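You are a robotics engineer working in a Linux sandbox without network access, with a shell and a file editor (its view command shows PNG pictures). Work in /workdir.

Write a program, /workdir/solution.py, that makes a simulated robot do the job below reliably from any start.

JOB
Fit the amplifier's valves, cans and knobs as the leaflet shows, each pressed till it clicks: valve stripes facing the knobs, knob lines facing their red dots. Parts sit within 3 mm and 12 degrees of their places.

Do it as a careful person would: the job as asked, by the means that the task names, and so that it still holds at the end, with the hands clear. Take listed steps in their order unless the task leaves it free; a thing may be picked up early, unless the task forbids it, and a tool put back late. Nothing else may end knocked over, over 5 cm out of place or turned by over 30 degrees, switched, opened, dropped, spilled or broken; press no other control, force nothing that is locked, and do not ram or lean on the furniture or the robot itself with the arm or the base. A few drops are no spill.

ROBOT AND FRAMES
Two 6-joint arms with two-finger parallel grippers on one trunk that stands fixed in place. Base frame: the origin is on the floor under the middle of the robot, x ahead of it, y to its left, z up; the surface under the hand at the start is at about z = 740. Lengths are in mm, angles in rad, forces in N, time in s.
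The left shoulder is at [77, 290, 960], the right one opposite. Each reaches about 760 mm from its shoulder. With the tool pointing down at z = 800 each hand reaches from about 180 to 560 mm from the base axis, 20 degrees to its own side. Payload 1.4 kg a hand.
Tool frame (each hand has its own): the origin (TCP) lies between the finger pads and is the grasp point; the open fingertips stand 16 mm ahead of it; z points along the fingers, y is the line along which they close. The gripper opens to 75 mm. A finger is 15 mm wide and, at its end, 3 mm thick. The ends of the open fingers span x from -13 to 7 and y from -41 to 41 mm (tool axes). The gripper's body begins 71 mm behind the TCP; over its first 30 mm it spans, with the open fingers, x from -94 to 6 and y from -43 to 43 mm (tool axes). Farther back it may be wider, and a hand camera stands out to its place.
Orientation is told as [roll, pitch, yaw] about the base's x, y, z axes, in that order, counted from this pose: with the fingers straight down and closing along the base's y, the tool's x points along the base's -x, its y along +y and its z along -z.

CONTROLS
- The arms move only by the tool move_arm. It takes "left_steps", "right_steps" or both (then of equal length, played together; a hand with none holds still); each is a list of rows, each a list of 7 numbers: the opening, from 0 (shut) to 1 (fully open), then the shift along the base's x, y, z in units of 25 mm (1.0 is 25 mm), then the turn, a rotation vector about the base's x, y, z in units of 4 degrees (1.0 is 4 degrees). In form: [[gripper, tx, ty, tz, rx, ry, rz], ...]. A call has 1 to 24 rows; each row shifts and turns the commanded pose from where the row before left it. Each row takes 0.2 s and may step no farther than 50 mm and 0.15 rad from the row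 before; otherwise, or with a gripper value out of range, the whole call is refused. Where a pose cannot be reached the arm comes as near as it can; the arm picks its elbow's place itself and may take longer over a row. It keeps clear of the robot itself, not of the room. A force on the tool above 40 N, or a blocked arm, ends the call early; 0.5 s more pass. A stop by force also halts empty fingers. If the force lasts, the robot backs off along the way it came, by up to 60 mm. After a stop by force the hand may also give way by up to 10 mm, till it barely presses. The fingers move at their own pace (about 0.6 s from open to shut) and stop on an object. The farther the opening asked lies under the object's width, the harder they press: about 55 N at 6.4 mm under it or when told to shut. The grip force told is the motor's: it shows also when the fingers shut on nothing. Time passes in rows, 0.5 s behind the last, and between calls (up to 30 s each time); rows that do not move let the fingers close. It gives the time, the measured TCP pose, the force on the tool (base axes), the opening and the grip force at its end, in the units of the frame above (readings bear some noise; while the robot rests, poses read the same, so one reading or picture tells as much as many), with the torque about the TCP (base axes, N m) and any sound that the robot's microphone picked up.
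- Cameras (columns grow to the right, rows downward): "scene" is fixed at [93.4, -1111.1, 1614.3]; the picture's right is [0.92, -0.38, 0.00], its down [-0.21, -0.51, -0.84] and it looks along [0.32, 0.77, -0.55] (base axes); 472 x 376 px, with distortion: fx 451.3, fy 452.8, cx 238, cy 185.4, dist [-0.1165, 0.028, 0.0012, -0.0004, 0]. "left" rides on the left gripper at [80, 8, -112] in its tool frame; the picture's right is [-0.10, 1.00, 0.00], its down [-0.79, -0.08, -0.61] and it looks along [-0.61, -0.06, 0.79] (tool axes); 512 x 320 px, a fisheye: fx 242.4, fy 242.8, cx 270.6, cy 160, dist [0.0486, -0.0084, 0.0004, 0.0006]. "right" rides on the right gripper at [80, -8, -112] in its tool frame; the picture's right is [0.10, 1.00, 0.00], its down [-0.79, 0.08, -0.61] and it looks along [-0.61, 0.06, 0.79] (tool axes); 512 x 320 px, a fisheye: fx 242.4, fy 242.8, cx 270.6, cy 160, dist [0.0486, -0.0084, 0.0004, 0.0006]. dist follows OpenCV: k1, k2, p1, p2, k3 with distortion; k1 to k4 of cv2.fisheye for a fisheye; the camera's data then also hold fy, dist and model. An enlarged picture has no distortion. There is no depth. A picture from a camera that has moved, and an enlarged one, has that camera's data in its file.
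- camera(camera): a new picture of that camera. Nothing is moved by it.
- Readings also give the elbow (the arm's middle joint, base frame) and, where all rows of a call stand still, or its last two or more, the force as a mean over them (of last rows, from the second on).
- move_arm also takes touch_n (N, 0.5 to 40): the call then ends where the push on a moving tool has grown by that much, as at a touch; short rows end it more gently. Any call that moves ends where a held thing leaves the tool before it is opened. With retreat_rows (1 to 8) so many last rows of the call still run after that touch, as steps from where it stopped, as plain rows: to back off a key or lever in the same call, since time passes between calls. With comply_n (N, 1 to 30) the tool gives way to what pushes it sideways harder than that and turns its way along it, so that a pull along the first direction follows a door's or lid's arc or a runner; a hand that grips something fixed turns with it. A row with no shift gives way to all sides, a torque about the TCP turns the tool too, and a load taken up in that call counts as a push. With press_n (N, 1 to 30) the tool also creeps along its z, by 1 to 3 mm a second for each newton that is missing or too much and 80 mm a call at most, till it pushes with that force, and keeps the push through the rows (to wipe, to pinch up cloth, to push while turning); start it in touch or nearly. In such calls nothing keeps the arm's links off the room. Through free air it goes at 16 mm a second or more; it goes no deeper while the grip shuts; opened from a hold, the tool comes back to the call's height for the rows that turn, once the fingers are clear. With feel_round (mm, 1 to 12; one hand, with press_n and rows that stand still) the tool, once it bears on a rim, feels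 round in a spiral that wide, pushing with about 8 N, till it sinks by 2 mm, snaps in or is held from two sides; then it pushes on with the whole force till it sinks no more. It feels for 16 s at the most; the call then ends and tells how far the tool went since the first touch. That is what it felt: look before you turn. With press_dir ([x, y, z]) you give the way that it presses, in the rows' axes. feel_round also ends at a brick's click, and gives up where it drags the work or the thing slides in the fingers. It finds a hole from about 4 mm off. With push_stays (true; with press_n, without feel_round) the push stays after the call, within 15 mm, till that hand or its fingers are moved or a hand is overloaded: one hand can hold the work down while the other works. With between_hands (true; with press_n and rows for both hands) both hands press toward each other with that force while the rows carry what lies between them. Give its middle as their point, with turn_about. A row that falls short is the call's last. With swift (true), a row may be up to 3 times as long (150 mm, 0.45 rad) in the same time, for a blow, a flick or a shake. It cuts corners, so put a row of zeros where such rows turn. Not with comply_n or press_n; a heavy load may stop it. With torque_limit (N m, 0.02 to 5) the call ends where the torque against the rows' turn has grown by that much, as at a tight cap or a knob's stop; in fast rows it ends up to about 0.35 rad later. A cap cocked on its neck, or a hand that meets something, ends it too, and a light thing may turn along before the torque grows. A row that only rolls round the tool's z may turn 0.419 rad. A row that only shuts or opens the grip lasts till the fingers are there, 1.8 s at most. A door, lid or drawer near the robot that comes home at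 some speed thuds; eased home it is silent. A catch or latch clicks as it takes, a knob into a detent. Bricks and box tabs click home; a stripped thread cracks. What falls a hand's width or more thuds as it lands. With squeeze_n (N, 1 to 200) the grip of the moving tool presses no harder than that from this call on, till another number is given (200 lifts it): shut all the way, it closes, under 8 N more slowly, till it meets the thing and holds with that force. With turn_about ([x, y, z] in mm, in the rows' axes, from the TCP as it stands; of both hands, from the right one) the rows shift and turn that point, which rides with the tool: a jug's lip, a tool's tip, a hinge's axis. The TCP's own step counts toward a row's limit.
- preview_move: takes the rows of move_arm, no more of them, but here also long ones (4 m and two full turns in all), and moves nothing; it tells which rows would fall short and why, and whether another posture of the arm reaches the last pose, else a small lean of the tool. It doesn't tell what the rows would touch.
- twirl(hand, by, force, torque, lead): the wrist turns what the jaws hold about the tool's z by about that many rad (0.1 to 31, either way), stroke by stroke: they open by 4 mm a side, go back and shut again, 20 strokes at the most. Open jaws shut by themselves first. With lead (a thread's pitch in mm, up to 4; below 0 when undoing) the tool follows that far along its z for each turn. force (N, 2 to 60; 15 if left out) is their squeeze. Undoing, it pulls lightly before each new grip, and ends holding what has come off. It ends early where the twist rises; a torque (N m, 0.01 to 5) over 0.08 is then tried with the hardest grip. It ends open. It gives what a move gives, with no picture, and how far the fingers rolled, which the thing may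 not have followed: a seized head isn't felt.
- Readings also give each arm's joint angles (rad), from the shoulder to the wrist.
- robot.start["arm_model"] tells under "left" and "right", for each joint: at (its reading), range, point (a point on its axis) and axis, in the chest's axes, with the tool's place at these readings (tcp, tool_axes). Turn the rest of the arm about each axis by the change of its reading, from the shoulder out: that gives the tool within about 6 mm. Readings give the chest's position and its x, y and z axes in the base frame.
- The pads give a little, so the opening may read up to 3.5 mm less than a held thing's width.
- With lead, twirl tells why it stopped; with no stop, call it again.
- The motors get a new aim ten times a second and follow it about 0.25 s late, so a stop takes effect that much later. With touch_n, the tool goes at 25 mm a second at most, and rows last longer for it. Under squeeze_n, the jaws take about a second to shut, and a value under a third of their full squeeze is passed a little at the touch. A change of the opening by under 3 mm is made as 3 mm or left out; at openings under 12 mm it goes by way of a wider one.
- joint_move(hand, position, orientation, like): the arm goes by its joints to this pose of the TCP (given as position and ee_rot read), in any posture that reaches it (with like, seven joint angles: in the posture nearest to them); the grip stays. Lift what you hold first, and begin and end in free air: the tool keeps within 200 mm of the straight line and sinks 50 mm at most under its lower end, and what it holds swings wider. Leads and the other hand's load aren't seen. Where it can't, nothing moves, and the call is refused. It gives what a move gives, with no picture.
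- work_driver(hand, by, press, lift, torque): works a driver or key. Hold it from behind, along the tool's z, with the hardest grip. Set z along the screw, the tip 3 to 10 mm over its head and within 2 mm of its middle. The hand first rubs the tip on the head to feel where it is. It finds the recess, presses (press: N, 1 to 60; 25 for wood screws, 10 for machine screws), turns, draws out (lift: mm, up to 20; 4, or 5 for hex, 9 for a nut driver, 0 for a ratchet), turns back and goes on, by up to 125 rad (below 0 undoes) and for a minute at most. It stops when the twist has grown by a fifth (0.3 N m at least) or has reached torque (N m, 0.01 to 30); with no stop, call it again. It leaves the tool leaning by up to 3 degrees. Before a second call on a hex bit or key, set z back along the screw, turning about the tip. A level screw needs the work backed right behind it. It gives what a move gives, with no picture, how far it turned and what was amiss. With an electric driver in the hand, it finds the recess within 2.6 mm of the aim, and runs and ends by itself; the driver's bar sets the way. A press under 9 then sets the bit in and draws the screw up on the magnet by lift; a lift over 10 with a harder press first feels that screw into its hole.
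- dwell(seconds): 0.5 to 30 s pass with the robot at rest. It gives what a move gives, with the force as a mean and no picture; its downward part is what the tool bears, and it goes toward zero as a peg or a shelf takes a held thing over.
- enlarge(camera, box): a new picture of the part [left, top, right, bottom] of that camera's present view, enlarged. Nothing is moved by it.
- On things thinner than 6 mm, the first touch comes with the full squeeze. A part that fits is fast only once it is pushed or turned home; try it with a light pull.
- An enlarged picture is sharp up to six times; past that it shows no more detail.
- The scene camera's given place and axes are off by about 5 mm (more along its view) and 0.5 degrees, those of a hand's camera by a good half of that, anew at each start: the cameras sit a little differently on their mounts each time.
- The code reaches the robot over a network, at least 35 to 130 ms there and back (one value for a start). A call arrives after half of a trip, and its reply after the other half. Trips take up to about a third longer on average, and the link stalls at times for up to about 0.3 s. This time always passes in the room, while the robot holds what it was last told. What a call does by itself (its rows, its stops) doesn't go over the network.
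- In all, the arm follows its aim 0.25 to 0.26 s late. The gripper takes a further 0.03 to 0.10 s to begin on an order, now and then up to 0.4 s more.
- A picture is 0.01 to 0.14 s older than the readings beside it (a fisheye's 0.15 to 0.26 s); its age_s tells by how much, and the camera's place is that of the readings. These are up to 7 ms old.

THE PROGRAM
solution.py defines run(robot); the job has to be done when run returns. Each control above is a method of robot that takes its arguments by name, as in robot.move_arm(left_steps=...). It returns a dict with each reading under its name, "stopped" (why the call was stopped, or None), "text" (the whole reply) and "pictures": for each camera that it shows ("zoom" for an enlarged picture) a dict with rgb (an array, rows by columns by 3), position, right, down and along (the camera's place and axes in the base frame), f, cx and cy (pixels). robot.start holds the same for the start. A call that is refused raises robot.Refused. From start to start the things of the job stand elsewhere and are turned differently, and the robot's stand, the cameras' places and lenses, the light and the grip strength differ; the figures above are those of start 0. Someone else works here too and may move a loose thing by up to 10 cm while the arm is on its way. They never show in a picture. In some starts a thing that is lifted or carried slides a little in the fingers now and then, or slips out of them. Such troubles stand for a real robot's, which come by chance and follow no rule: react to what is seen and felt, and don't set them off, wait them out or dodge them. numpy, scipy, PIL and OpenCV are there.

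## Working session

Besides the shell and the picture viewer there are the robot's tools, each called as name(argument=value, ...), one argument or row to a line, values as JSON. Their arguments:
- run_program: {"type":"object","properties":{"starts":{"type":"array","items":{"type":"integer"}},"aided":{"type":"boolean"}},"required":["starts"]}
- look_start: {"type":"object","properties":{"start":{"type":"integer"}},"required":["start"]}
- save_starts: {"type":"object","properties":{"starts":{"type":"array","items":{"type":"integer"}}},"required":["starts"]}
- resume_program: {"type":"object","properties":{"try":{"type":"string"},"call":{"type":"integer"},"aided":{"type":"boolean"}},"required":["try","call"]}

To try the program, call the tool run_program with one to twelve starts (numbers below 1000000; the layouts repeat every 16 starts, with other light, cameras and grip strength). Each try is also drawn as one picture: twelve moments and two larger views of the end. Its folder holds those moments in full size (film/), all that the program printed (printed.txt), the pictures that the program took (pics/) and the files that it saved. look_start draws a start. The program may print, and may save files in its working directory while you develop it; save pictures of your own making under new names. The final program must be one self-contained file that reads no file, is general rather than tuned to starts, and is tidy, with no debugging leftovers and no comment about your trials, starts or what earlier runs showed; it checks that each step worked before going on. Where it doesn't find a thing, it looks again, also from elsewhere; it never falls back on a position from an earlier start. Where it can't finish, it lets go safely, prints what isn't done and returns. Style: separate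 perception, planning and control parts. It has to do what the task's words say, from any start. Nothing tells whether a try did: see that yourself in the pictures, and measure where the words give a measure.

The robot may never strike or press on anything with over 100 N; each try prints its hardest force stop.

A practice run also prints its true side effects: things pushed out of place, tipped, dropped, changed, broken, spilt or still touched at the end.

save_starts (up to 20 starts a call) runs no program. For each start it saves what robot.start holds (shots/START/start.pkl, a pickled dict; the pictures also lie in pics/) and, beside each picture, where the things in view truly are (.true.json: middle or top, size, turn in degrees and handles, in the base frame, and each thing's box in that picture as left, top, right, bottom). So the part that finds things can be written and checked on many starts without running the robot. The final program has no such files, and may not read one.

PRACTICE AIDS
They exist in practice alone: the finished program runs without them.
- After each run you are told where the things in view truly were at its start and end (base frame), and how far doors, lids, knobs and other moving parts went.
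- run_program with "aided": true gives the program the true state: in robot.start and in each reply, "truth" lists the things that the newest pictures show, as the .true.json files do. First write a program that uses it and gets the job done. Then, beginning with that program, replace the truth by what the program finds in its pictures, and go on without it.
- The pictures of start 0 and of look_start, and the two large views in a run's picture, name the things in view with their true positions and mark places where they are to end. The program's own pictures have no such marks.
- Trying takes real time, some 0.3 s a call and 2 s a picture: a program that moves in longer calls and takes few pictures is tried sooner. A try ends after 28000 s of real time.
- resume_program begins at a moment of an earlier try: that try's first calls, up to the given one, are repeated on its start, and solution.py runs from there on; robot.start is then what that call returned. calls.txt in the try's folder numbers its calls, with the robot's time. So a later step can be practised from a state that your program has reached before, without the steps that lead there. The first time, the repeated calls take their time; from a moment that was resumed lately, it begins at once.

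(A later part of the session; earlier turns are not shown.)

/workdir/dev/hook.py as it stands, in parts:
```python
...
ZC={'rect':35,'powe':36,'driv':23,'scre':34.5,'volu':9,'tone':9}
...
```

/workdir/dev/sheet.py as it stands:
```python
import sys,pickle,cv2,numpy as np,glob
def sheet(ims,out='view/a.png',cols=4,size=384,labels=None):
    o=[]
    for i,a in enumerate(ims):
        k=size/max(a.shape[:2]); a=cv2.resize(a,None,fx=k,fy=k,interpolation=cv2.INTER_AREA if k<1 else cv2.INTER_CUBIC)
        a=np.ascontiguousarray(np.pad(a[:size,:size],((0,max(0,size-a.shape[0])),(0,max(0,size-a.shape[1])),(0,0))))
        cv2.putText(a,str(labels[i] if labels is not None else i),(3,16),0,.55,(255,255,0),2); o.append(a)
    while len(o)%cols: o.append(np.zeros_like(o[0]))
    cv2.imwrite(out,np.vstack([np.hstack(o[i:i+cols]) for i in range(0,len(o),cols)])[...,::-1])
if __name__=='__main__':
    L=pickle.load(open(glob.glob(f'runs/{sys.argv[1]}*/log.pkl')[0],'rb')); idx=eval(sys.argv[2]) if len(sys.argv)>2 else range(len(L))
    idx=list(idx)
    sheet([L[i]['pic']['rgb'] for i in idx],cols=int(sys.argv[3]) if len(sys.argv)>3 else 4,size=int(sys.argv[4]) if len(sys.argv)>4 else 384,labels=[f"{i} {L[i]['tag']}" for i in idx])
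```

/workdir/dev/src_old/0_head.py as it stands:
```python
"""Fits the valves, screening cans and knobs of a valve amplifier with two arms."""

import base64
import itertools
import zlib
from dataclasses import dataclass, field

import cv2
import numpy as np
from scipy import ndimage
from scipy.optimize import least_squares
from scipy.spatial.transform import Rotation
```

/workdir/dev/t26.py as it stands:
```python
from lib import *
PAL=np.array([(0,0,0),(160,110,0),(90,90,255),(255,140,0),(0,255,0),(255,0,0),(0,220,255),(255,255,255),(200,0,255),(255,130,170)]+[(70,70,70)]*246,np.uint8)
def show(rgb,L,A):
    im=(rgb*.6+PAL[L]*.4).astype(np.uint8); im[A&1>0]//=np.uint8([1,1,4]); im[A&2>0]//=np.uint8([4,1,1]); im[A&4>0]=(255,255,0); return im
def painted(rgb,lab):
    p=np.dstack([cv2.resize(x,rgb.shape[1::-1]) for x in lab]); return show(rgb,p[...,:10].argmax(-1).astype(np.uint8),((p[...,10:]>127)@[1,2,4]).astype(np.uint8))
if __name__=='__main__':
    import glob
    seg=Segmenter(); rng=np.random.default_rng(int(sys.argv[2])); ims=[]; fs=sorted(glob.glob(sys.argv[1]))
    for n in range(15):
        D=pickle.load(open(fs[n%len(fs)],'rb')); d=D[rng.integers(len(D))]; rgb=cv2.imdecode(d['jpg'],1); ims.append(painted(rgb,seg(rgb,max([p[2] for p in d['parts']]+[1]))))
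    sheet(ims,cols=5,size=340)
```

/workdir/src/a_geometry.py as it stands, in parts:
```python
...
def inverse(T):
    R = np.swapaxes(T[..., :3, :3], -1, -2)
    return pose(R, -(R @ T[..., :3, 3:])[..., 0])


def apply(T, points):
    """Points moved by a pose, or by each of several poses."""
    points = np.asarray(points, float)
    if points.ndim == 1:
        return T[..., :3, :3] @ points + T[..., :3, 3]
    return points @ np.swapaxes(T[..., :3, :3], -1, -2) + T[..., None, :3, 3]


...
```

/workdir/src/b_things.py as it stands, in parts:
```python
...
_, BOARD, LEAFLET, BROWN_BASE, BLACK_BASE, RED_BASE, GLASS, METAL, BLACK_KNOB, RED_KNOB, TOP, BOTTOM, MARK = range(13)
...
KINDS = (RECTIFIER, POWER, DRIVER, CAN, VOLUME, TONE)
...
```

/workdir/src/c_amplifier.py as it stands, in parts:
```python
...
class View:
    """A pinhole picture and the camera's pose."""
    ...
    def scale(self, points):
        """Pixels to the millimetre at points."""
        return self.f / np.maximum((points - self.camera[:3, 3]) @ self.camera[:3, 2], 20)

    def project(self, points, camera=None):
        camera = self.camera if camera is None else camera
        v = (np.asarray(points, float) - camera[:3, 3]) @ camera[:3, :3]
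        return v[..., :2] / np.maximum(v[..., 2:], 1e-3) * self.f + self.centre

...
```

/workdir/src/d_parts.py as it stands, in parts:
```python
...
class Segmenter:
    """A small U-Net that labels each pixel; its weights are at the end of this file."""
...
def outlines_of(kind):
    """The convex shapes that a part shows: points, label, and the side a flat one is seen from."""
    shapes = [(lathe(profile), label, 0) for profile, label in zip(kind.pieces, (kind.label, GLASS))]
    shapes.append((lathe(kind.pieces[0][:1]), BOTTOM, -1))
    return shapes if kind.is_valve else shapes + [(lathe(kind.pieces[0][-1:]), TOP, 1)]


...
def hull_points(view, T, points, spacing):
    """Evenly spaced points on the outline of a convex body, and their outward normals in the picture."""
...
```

```bash
cd /workdir; wc -l src/*.py; head -60 runs/018_start11/out.txt | cut -c1-260; head -30 runs/018_start5/out.txt | cut -c1-260; tail -12 runs/018_start5/out.txt | cut -c1-200
```

```text
    16 src/0_head.py
   170 src/a_geometry.py
   149 src/b_things.py
   278 src/c_amplifier.py
   381 src/d_parts.py
   106 src/d_scene.py
   500 src/e_planning.py
   144 src/f_control.py
   479 src/g_job.py
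   553 src/z_weights.py
  2776 total
     0 #0    survey 
   158 #72   survey: views 31 boards [array([ 522.6, -270.8]), array([522. , 225.1])] leaf (array([827.5, -30. ]), -98) to[ 424 -319  767] re[607 211 775] po[592 258 800] vo[ 538 -214  766] to[433 172 766] dr[522 260 789] dr[ 485 -401  754] sc[522 185 798] sc[
   158 #72   pick_up 
   158 #72    examine rectifier valve left [606.6 210.8 775. ]
   188 #79    examine: v[31, 32, 33] [595.3 198.1 785.6] err[  2.9   3.8 -14.2] tilt 14/0 roll 73 oriented False n=9
   202 #84    sight_in TROUBLE a rectifier valve has moved
   202 #84   pick_up TROUBLE a rectifier valve has moved
   202 #84   recover 
   203 #85   pick_up 
   203 #85    examine rectifier valve left [595.3 198.1 785.6]
   217 #91    examine: v[35, 36, 37] [593.6 196.5 794.1] err[ 1.2  2.8 -5.8] tilt 10/0 roll -0 oriented False n=9
   224 #94    sight_in TROUBLE a rectifier valve has moved
   224 #94   pick_up TROUBLE a rectifier valve has moved
   224 #94   recover 
   225 #95   pick_up 
   225 #95    examine rectifier valve left [593.6 196.5 794.1]
   239 #101   examine: v[39, 40, 41] [592.7 191.6 799.8] err[ 0.5 -0.9 -0.2] tilt 0/0 roll -6 oriented True n=9
   247 #105   sight_in: v42 shift [ 0.7 -0.9 -1.1] err[ 1.2 -1.9 -1.3] tilt 0/0 roll -6
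   257 #112   grip: width 37.7
   259 #114    fit_held: v[(43, 'l')] play 6 d[-0.2  7.5 -9.  11.4  2.1] score 0.81 sight 1.00 err[  5.  -11.8 -10.3] tilt 11/1 roll -5
   259 #114   inspect: oriented True 1.00
   259 #114   fit rectifier valve left z [ 3.2 -0.5 -9.5] cost 1.0
   271 #120    fit_held: v[(45, 'lP'), (46, 'rP')] play 5 d[-0.7 -1.   3.3 11.2 -3.9] score 0.59 sight 1.68 err[ 7.6 -1.4 -8.8] tilt 11/12
   271 #120    fit_held: v[(45, 'lP'), (46, 'rP')] play 14 d[-1.9 -6.9 12.6  6.  -4.6] score 0.69 sight 1.56 err[1.2 0.2 0.5] tilt 7/12
   284 #131    hover: [ 0.3 -0.8 -0.7  0.1 -0.  -0. ]
   284 #133    fit_held: v[(47, 'lP'), (48, 'rP')] play 2 d[ 1.4 -2.8  1.1  5.6  2. ] score 0.59 sight 1.44 err[-0.1 -1.3  1.4] tilt 6/18
   284 #133    fit_held: v[(47, 'lP'), (48, 'rP')] play 14 d[ 2.  -4.9  6.  31.8  2.8] score 0.63 sight 1.41 err[ 0.7 -1.9  7.3] tilt 32/18
   284 #133   fit TROUBLE the rectifier valve cannot be fitted as it is held
   284 #133  bring_home TROUBLE the rectifier valve cannot be fitted as it is held
   284 #133  recover 
   288 #136    fit_held: v[(49, 'lP')] play 6 d[-0.  -1.3 -6.7  7.6 -1.7] score 0.93 sight 1.00 err[ 3.2 -2.3  1.6] tilt 39/18
   288 #136   inspect: oriented True 0.94
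   288 #136   plan_meeting: 7.3
   288 #136   hand_over left
   309 #145    fit_held: v[(50, 'l'), (51, 'rP'), (52, 'r')] play 5 d[-0.1 -1.8 -0.3 -5.6 -0.2] score 0.45 sight 2.76 err[-0.  -2.8 -0.7] tilt 52/48
   309 #145   hand_over TROUBLE the rectifier valve has slid in the left hand
   309 #145  bring_home TROUBLE the rectifier valve has slid in the left hand
   309 #145  recover 
   311 #147    fit_held: v[(53, 'l')] play 6 d[ 0.1 -1.8 -1.8 -6.3  0.4] score 0.77 sight 1.00 err[ 0.3 -4.  -1.5] tilt 51/48
   311 #147   inspect: oriented True 0.94
   311 #147   plan_meeting: 7.2
   311 #147   hand_over left
   328 #155    fit_held: v[(54, 'l'), (55, 'r'), (56, 'r')] play 5 d[ 0.  -1.  -0.1 -7.5 -0.5] score 0.55 sight 2.64 err[2.8 0.  0.1] tilt 84/41
   344 #166   hand_over TROUBLE the right hand missed the rectifier valve
   344 #166  bring_home TROUBLE the right hand missed the rectifier valve
   344 #166  recover 
   345 #168    fit_held: v[(57, 'l')] play 6 d[ 1.5  0.9  3.3  1.9 -1.5] score 0.53 sight 1.00 err[-1.8 -1.   3.1] tilt 92/40
   345 #168    fit_held: v[(57, 'l')] play 14 d[  0.1  22.7 -10.3  18.4   0.3] score 0.00 sight 0.00 err[12.   2.4 26.5] tilt 108/40
   345 #168   inspect: oriented True 0.94
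   345 #168   plan_meeting: 7.1
   345 #168   hand_over left
   356 #175    fit_held: v[(58, 'lP'), (59, 'rP'), (60, 'rP')] play 5 d[-0.5 -7.4 -0.5  2.1 -0.5] score 0.31 sight 2.64 err[20.1  4.1 10.4] tilt 89/35
   356 #175   hand_over TROUBLE the rectifier valve has slid in the left hand
   356 #175  bring_home TROUBLE the rectifier valve has slid in the left hand
   356 #175  recover 
   358 #177    fit_held: v[(61, 'lP')] play 6 d[ -1.1 -17.1  -4.4  -8.5  -0.1] score 0.00 sight 0.00 err[22.9 -1.4  0.6] tilt 79/35
   358 #177   inspect: oriented True 0.93
   358 #177   plan_meeting: 7.1
   358 #177   hand_over left
   373 #185    fit_held: v[(62, 'l'), (63, 'rP'), (64, 'r')] play 5 d[1.6 4.6 0.7 3.7 0.4] score 0.24 sight 1.81 err[ 20.6 -15.6  -2.9] tilt 74/67
     0 #0    survey 
   154 #70   survey: views 30 boards [array([ 536.5, -282. ]), array([518.8, 241.3])] leaf (array([ 816.5, -139.3]), -93) sc[440 227 782] po[596 251 799] dr[531 271 789] re[581 187 792] sc[ 535 -243  783] vo[ 591 -256  767] po[ 358 -258  752] to[ 479 -403  749
   154 #70   pick_up 
   154 #70    examine rectifier valve left [581.3 187.2 791.9]
   181 #77    examine: v[30, 31, 32] [575.1 185.2 799.5] err[ 2.4 -1.2 -0.5] tilt 0/0 roll -1 oriented True n=8
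   194 #82    sight_in: v33 shift [0.1 2.9 0.6] err[2.5 1.6 0.2] tilt 0/0 roll -1
   203 #89    grip: width 37.5
   205 #91     fit_held: v[(34, 'l')] play 6 d[-1.6  0.1 -3.1 -0.7  0.7] score 0.77 sight 1.00 err[ 6.1  3.  -2.7] tilt 1/1 roll -1
   205 #91    inspect: oriented True 1.00
   205 #91    fit rectifier valve left z [ 1.2 -4.7 -8.7] cost 1.4
   215 #96     fit_held: v[(36, 'lP'), (37, 'rP')] play 5 d[ 3.6  2.8  3.8 -3.2  7. ] score 0.62 sight 1.94 err[-0.1 -1.8  2.7] tilt 7/2 roll -1
   215 #96    fit TROUBLE the rectifier valve cannot be fitted as it is held
   215 #96   bring_home TROUBLE the rectifier valve cannot be fitted as it is held
   215 #96   recover 
   219 #99     fit_held: v[(38, 'lP')] play 6 d[-10.2  -1.4  -6.5  -5.4  20. ] score 0.57 sight 1.00 err[  1.9 -14.2  -1.8] tilt 27/3 roll -2
   219 #99     fit_held: v[(38, 'lP')] play 14 d[-11.9  -2.9  -7.2  -6.4  24. ] score 0.59 sight 1.00 err[  3.3 -16.6  -1.9] tilt 31/3 roll -4
   219 #99    inspect: oriented True 0.99
   219 #99    plan_meeting: 7.3
   219 #99    hand_over left
   236 #107    fit_held: v[(39, 'l'), (40, 'r'), (41, 'r')] play 5 d[1.5 0.6 7.5 1.1 1.6] score 0.53 sight 2.85 err[ 8.3 -4.   5.7] tilt 78/54
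   236 #107   hand_over TROUBLE the rectifier valve has slid in the left hand
   236 #107  bring_home TROUBLE the rectifier valve has slid in the left hand
   236 #107  recover 
   237 #109    fit_held: v[(42, 'l')] play 6 d[  3.5  -0.2 -12.1  -2.3  -4. ] score 0.46 sight 1.00 err[ 11.2 -23.1  -2.1] tilt 71/54
   237 #109    fit_held: v[(42, 'l')] play 14 d[-23.6 -10.  -10.  -22.1  44.6] score 0.57 sight 1.00 err[ 36.1 -20.3  22. ] tilt 107/54
   237 #109   inspect: oriented True 0.99
   237 #109   plan_meeting: 7.4
   237 #109   hand_over left
   260 #118    fit_held: v[(43, 'l'), (44, 'rP'), (45, 'r')] play 5 d[-15.   -8.3  -5.2  -7.2  19.6] score 0.16 sight 2.88 err[-43.7 -36.6 -20.8] tilt 63/62
   260 #118   hand_over TROUBLE the rectifier valve has slid in the left hand
           ~~~^^^^^^^^^^
  File "solution.py", line 2157, in put_down
    tool = plan_rest(self.rooms_alone()[hand], part.kind, self.grasp, self.rng)
  File "solution.py", line 1541, in plan_rest
    cost[some] += stay_cost(room, kind, parts[some], parts[some] @ grasp, open_width(kind), 30)
                  ~~~~~~~~~^^^^^^^^^^^^^^^^^^^^^^^^^^^^^^^^^^^^^^^^^^^^^^^^^^^^^^^^^^^^^^^^^^^^
  File "solution.py", line 1379, in stay_cost
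    cost[some] += 0.5 * gap_cost(own_gap(kind, inverse(part) @ tools[some], opened))
                                               ~~~~~~~~~~~~~~^~~~~~~~~~~~~
ValueError: operands could not be broadcast together with remapped shapes [original->remapped]: (932,4,4)->(932,newaxis,newaxis) (0,4,4)->(0,newaxis,newaxis)  and requested shape (4,4)

   357 #170   cpu 29 views 66
```

```bash
cd /workdir; cat > dev/rv.py <<'EOF'
"""python dev/rv.py RUN "idx" [cols size mode]"""
import os; os.environ['OMP_NUM_THREADS']=os.environ['OPENBLAS_NUM_THREADS']='1'
from lib import *
from t26 import painted
import glob
KN={k.name:k for k in KINDS}; seg=Segmenter(); ZC={'rect':35,'powe':36,'driv':23,'scre':34.5,'volu':9,'tone':9}
def load(run): return pickle.load(open(glob.glob(f'/workdir/runs/{run}/data.pkl')[0],'rb'))
def mk(d,labels=True):
    v=View(dict(rgb=np.ascontiguousarray(cv2.imdecode(d['jpg'],1)[...,::-1]),f=d['f'],cx=d['centre'][0],cy=d['centre'][1]),d['camera']); v.balls=d['balls']; v.hand=d['hand']; v.on_plate=d['on_plate']; v.q,v.lag=d['q'],d['lag']; v.d=d
    if labels: v.labels=seg(v.rgb,d['scale'])
    return v
def wire(v,kind,T,im,col):
    for cloud,label,side in outlines_of(kind):
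        if side==0 or label==TOP:
            P,N=hull_points(v,T,cloud,2.5 if side==0 else 1.5)
            for p in v.project(apply(T,P)): cv2.circle(im,tuple(int(a*16) for a in np.clip(p,-999,999)),16,col,-1,cv2.LINE_AA,4)
if __name__=='__main__':
    D=load(sys.argv[1]); idx=list(eval(sys.argv[2])); mode=sys.argv[5] if len(sys.argv)>5 else 'p'; ims=[]
    for i in idx:
        d=D['views'][i]; v=mk(d); g=(255*(v.rgb/255.)**.7).astype(np.uint8); im=painted(g,v.labels) if 'p' in mode else g
        if 'w' in mode:
            if d['held']: wire(v,KN[d['held'][1]],d['held'][3]@inverse(d['held'][2]),im,(255,255,0))
            for n,T,_ in d['loose']:
                if v.scale(T[:3,3])<6: wire(v,KN[n],T,im,(0,255,0))
        ims.append(im)
    sheet(ims,cols=int(sys.argv[3]) if len(sys.argv)>3 else 4,size=int(sys.argv[4]) if len(sys.argv)>4 else 384,labels=[f"{i} {D['views'][i]['hand'][0]} {D['views'][i]['tag'].split('/')[-1]}" for i in idx])
EOF
python dev/rv.py 018_start11 "[31,32,33,42,43,45,46,47,48,50,51,52]" 4 400 pw
```

```text
(no output)
```

View /workdir/view/a.png

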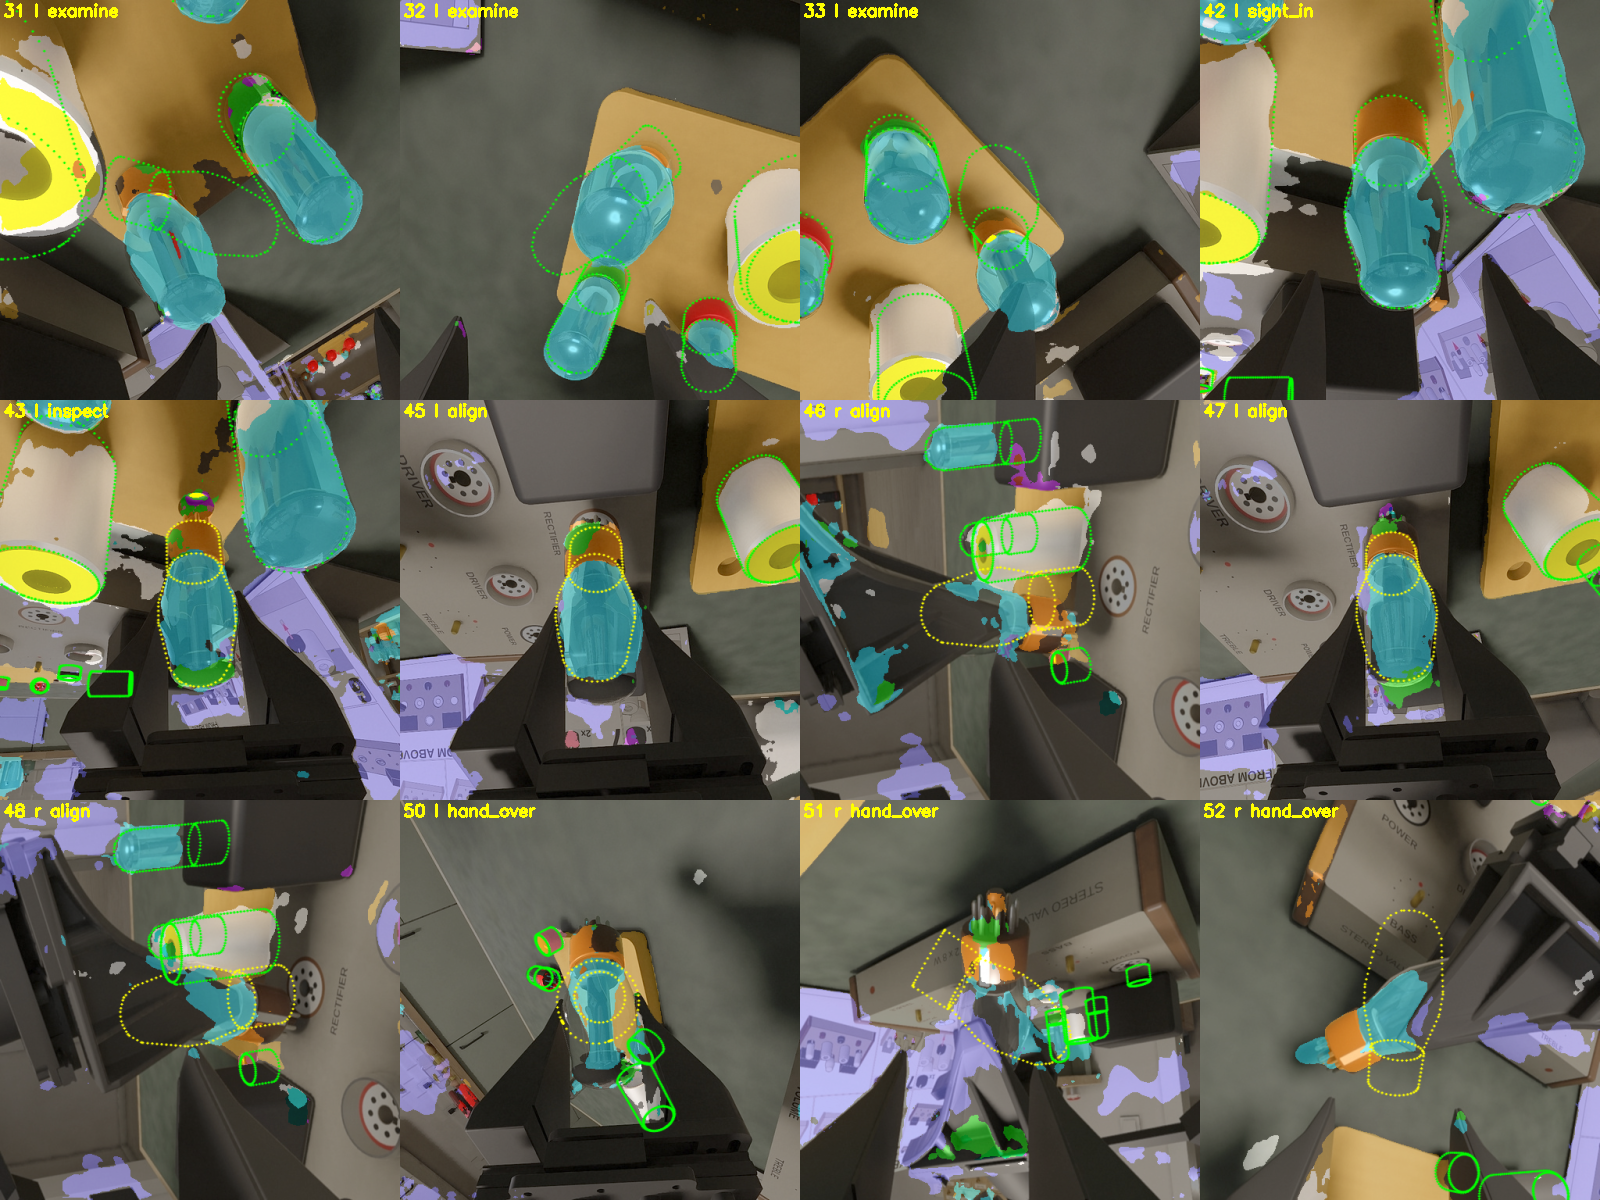

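```bash
cd /workdir; tail -3 dev/net3.log; ps aux | grep net.py | head -3; wc -l src/*.py
```

```text
10500 1820 [0.3409 0.0143 0.009  0.0037]
11000 1894 [0.3457 0.0159 0.0088 0.0037]
11500 1969 [0.3324 0.0157 0.0098 0.0037]
    16 src/0_head.py
   170 src/a_geometry.py
   149 src/b_things.py
   278 src/c_amplifier.py
   381 src/d_parts.py
   106 src/d_scene.py
   500 src/e_planning.py
   144 src/f_control.py
   479 src/g_job.py
   553 src/z_weights.py
  2776 total
```

```bash
cd /workdir; cat src/0_head.py src/a_geometry.py src/b_things.py
```

```text
"""Fits the valves, screening cans and knobs of a valve amplifier with two arms."""

import base64
import functools
import io
import itertools
import lzma
from dataclasses import dataclass, field

import cv2
import numpy as np
from scipy import ndimage
from scipy.optimize import least_squares
from scipy.spatial.transform import Rotation


# ======================================================================================
# Geometry and kinematics (mm, rad, base frame; a pose is a 4 x 4 matrix)
# ======================================================================================

HANDS = ("left", "right")
SIDE = {"left": 1.0, "right": -1.0}
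OTHER = {"left": "right", "right": "left"}
SHOULDERS = {hand: np.array([60, 300 * side, 960]) for hand, side in SIDE.items()}
UP = np.array([0.0, 0.0, 1.0])
TOOL_DOWN = np.diag([-1.0, 1.0, -1.0])
FULL_OPENING = 75.0
PAD = np.array([1.0, 0.0, 6.0])  # the point of the tool frame midway between the pads' middles
JOINT_LOW = np.array([-2.583, -1.536, 0.035, -1.536, 0.035, -2.059])
JOINT_HIGH = np.array([3.019, 2.059, 3.054, 1.536, 3.107, 2.059])
JOINT_STIFFNESS = np.array([80.0, 80.0, 80.0, 10.0, 10.0, 10.0])  # N m / rad
DEG = np.pi / 180


def turn(axis, angle):
    """Rotation matrices about the coordinate axis 0, 1 or 2."""
    angle = np.asarray(angle, float)
    i, j = (axis + 1) % 3, (axis + 2) % 3
    R = np.zeros(angle.shape + (3, 3))
    R[..., axis, axis] = 1
    R[..., i, i] = R[..., j, j] = np.cos(angle)
    R[..., j, i] = np.sin(angle)
    R[..., i, j] = -R[..., j, i]
    return R


def rotation(vector):
    return cv2.Rodrigues(np.asarray(vector, float))[0]


def rotation_vector(R):
    return Rotation.from_matrix(R).as_rotvec()


def pose(R=np.eye(3), p=(0.0, 0.0, 0.0)):
    R, p = np.asarray(R, float), np.asarray(p, float)
    T = np.zeros(np.broadcast_shapes(R.shape[:-2], p.shape[:-1]) + (4, 4))
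    T[..., :3, :3], T[..., :3, 3], T[..., 3, 3] = R, p, 1
    return T


def inverse(T):
    R = np.swapaxes(T[..., :3, :3], -1, -2)
    return pose(R, -(R @ T[..., :3, 3:])[..., 0])


def apply(T, points):
    """Points moved by a pose, or by each of several poses."""
    points = np.asarray(points, float)
    if points.ndim == 1:
        return T[..., :3, :3] @ points + T[..., :3, 3]
    return points @ np.swapaxes(T[..., :3, :3], -1, -2) + T[..., None, :3, 3]


def shifted(T, by):
    return pose(T[..., :3, :3], T[..., :3, 3] + by)


def nudged(T, x):
    """T shifted by x[:3] and turned by x[3:] along its own axes."""
    return T @ pose(rotation(x[3:6]), x[:3])


def difference(A, B):
    """The nudge that takes A to B."""
    D = inverse(A) @ B
    return np.concatenate([D[..., :3, 3], rotation_vector(D[..., :3, :3])], -1)


def distance(A, B):
    """Shift and turn between two poses."""
    d = difference(A, B)
    return np.linalg.norm(d[..., :3], axis=-1), np.linalg.norm(d[..., 3:], axis=-1)


def straight(A, B, step, step_turn=0.1):
    """Evenly spaced poses after A up to B."""
    far, angle = distance(A, B)
    count = max(1, int(np.ceil(max(far / step, angle / step_turn))))
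    d = difference(A, B)
    return np.array([nudged(A, d * k / count) for k in range(1, count + 1)])


def unit(v):
    return v / np.maximum(np.linalg.norm(v, axis=-1, keepdims=True), 1e-9)


def wrapped(angle):
    return (angle + np.pi) % (2 * np.pi) - np.pi


def along_axis(axis, origin, toward=(1.0, 0.01, 0.02)):
    """A pose with its z along axis and its x as near to `toward` as can be."""
    z = unit(np.asarray(axis, float))
    y = unit(np.cross(z, toward))
    return pose(np.stack([np.cross(y, z), y, z], -1), origin)


def arm_chain(hand, q):
    """Tool pose, joint origins and joint axes at the joint angles q (..., 6)."""
    s = SIDE[hand]
    q = np.asarray(q, float)
    turret = turn(2, -s * q[..., 0])
    upper = turret @ turn(1, q[..., 1])
    fore = upper @ turn(1, q[..., 2] - np.pi / 2)
    wrist = fore @ turn(1, q[..., 3])
    neck = wrist @ turn(2, s * (q[..., 4] - np.pi / 2))
    flange = neck @ turn(0, -s * q[..., 5])
    points = [np.broadcast_to(SHOULDERS[hand], q.shape[:-1] + (3,))]
    for R, link in ((turret, (20, 0, 0)), (upper, (0, 0, 264)), (fore, (245, 0, 60)),
                    (wrist, (74, 0, 0)), (neck, (0, 0, 0))):
        points.append(points[-1] + R @ np.array(link, float))
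    pitch = turret[..., 1]
    axes = [-s * turret[..., 2], pitch, pitch, pitch, s * wrist[..., 2], -s * neck[..., 0]]
    tool = pose(flange @ turn(1, np.pi / 2), points[-1] + flange @ np.array([166.3, 0, -44]))
    return tool, np.stack(points, -2), np.stack(axes, -2)


def forward(hand, q):
    return arm_chain(hand, q)[0]


def jacobian(hand, q):
    """The tool's shift (m) and turn for each joint, 6 x 6."""
    tool, points, axes = arm_chain(hand, q)
    return np.vstack([np.cross(axes, (tool[:3, 3] - points) / 1000).T, axes.T])


def backward(hand, T):
    """Joint angles for tool poses, and how far they keep from the arm's limits."""
    s = SIDE[hand]
    R = T[..., :3, :3]
    wrist = T[..., :3, 3] - R @ np.array([44, 0, 166.3]) - SHOULDERS[hand]
    heading = np.arctan2(wrist[..., 1], wrist[..., 0])
    R = turn(2, -heading) @ R
    pitch = wrapped(np.arctan2(-R[..., 2, 2], R[..., 0, 2]) - np.pi / 2) + np.pi / 2
    swing = np.arcsin(np.clip(R[..., 1, 2], -1, 1))
    top = np.sin(pitch)[..., None] * R[..., 0, :] + np.cos(pitch)[..., None] * R[..., 2, :]
    roll = np.arctan2(top[..., 1], -top[..., 0])
    out = np.hypot(wrist[..., 0], wrist[..., 1]) - 20 - 74 * np.cos(pitch)
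    high = wrist[..., 2] + 74 * np.sin(pitch)
    reach, upper, fore = np.hypot(out, high), 264.0, np.hypot(245, 60)
    lead = np.arccos(np.clip((upper**2 + reach**2 - fore**2) / (2 * upper * reach), -1, 1))
    bend = np.arccos(np.clip((reach**2 - upper**2 - fore**2) / (2 * upper * fore), -1, 1))
    shoulder = np.arctan2(out, high) - lead
    elbow = bend + np.arctan2(60, 245)
    q = np.stack([-s * heading, shoulder, elbow, pitch - shoulder - elbow + np.pi / 2,
                  np.pi / 2 + s * swing, -s * roll], -1)
    margin = np.minimum(np.minimum(q - JOINT_LOW, JOINT_HIGH - q).min(-1), (bend - 0.2) / 2)
    return q, margin


def sag(hand, q):
    """How far each joint bends under the arm's own weight."""
    tool, points, axes = arm_chain(hand, q)
    lever = apply(tool, (-42, 0, -150))[..., None, :] - points
    return np.sum(np.cross(lever, -UP) * axes, -1) * np.array([0, 1.3, 0, 7.1, 26, 10]) * DEG / 1000


def camera_mount(hand):
    """The nominal pose of a hand's camera in its tool frame."""
    along = unit(np.array([-80, -8 * SIDE[hand], 103.5]))
    right = unit(np.cross(along, UP))
    return pose(np.stack([right, np.cross(along, right), along], 1), (79.8, 7.5 * SIDE[hand], -111.6))


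# ======================================================================================
# The things of the job
# ======================================================================================

TABLE_Z = 740.0
BOARD_Z = 758.0
PLATE_Z = 795.0
SOCKETS = ((0, 62), (-108, -4), (108, -4), (-40, -6), (40, -6))
DIALS = ((0, -68, 21), (-82, -70, 16.5), (82, -70, 16.5))


# What the segmenter tells apart: ten exclusive classes, then three features.
_, BOARD, LEAFLET, BROWN_BASE, BLACK_BASE, RED_BASE, GLASS, METAL, BLACK_KNOB, RED_KNOB, TOP, BOTTOM, MARK = range(13)


@dataclass(eq=False)
class Kind:
    """A turned part. Its z is its axis, with z = 0 at the face that sits on the plate,
    and its x points to its stripe or line."""
    name: str
    label: int          # the class of its first piece; a second one is glass
    pieces: tuple       # the profile of each convex piece, as rows of radius and height
    drums: tuple        # (radius, from height, to height) of cylinders that enclose it
    grips: tuple        # heights at which the fingers may hold it
    places: tuple       # where it belongs on the plate
    facing: float       # where its x must point on the plate, or None
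    rim: float          # its height above the seat when it stands on what it should go on
    hover: float        # from this height it is clear of all that it goes on

    @property
    def top(self):
        return self.drums[-1][2]

    @property
    def middle(self):
        return np.array([0, 0, self.top / 2])

    @property
    def width(self):
        return 2 * max(radius for radius, _, _ in self.drums)

    @property
    def is_valve(self):
        return len(self.pieces) > 1

    def width_at(self, height):
        radii, heights = np.vstack(self.pieces).T
        return 2 * np.max([np.interp(height + d, heights, radii) for d in (-5, 0, 5)], 0)


def valve(name, label, base, bulb, grips, places, hover):
    bulb = np.array(bulb, float)
    return Kind(name, label, (np.array([(15, 0), (15, base)], float), bulb),
                ((10, -14, 0), (15.3, 0, base), (bulb[:, 0].max(), base, bulb[-1, 1])),
                grips, places, -np.pi / 2, 14, hover)


def knob(name, label, radius, places):
    profile = np.array([(radius, 0), (radius, 17), (radius - 1, 18)], float)
    return Kind(name, label, (profile,), ((radius, 0, 18),), (5, 9, 13), places, np.pi / 2, 12, 17)


RECTIFIER = valve("rectifier valve", BROWN_BASE, 20,
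                  [(13.5, 20), (19.5, 42), (19.5, 52), (14.3, 75), (10, 81), (5, 83.4), (0, 84)], (10, 47), SOCKETS[:1], 16)
POWER = valve("power valve", BLACK_BASE, 20,
              [(14.7, 23), (14.7, 72), (12.7, 79), (7.4, 84.1), (0, 86)], (10, 34, 62), SOCKETS[1:3], 16)
DRIVER = valve("driver valve", RED_BASE, 18,
               [(13.5, 21), (13.5, 48), (11.7, 54), (6.8, 58.4), (0, 60)], (9, 29, 41), SOCKETS[3:], 26)
CAN = Kind("screening can", METAL, (np.array([(22, 0), (22, 66), (20, 69)], float),), ((22, 0, 69),),
           (12, 34, 55), SOCKETS[3:], None, 10, 63)
VOLUME = knob("volume knob", BLACK_KNOB, 17, (DIALS[0][:2],))
TONE = knob("tone knob", RED_KNOB, 12.5, (DIALS[1][:2], DIALS[2][:2]))
KINDS = (RECTIFIER, POWER, DRIVER, CAN, VOLUME, TONE)


@dataclass(eq=False)
class Part:
    kind: Kind
    pose: np.ndarray
    odds: np.ndarray = field(default_factory=lambda: np.full(360, 1 / 360))  # of its mark, by degree from its x

    @property
    def middle(self):
        return apply(self.pose, self.kind.middle)

    @property
    def lying(self):
        return abs(self.pose[2, 2]) < 0.9

    def oriented(self, within=10):
        """Whether its mark, if it has one, is known to be within so many degrees of its x."""
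        return self.kind.facing is None or self.odds[np.arange(-within, within + 1)].sum() > 0.9

    def may_have_rolled(self, degrees):
        self.odds = ndimage.gaussian_filter1d(self.odds, degrees, mode="wrap")


@dataclass(eq=False)
class Solid:
    """A box, or a cylinder about its z, given by its middle and its half sizes."""
    pose: np.ndarray
    half: tuple
    round: bool = False

    def distance(self, points):
        x, y, z = np.abs(np.tensordot(self.pose[:3, :3].T, points - self.pose[:3, 3], (1, -1)))
        gaps = [np.hypot(x, y) - self.half[0]] if self.round else [x - self.half[0], y - self.half[1]]
        gaps.append(z - self.half[2])
        return np.sqrt(sum(np.maximum(gap, 0)**2 for gap in gaps)) + np.minimum(np.max(gaps, 0), 0)


def box(T, low, high):
    low, high = np.array(low, float), np.array(high, float)
    return Solid(T @ pose(p=(low + high) / 2), (high - low) / 2)


def drum(T, radius, low, high):
    return Solid(T @ pose(p=(0, 0, (low + high) / 2)), (radius, radius, (high - low) / 2), True)


def part_solids(kind, T):
    return [drum(T, *size) for size in kind.drums]


def amplifier_solids(T):
    solids = [box(T, (-152, -101, -55), (152, 101, 0))]
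    solids += [box(T, (x - 39, 37, 0), (x + 39, 97, 58)) for x in (-92.5, 92.5)]
    solids += [drum(T @ pose(p=(x, y, 0)), 19, 0, 10) for x, y in DRIVER.places]
    return solids + [drum(T @ pose(p=(x, y, 0)), 4, 0, 15) for x, y, _ in DIALS]


def board_solid(T):
    return box(T, (-65, -100, -18), (65, 100, 0))


def leaflet_sheet(T):
    """The pose of the middle of the leaflet's leaning sheet, from that of its foot."""
    return T @ pose(turn(0, -np.arctan2(134, 265)), (0, -29.5, 132.5))


def leaflet_solid(T):
    return box(leaflet_sheet(T), (-211, -1, -149), (211, 14, 150))


def seat(kind, place, amplifier):
    """The pose of a part that is home."""
    return amplifier @ pose(turn(2, kind.facing or 0.0), (*place, 0))
```

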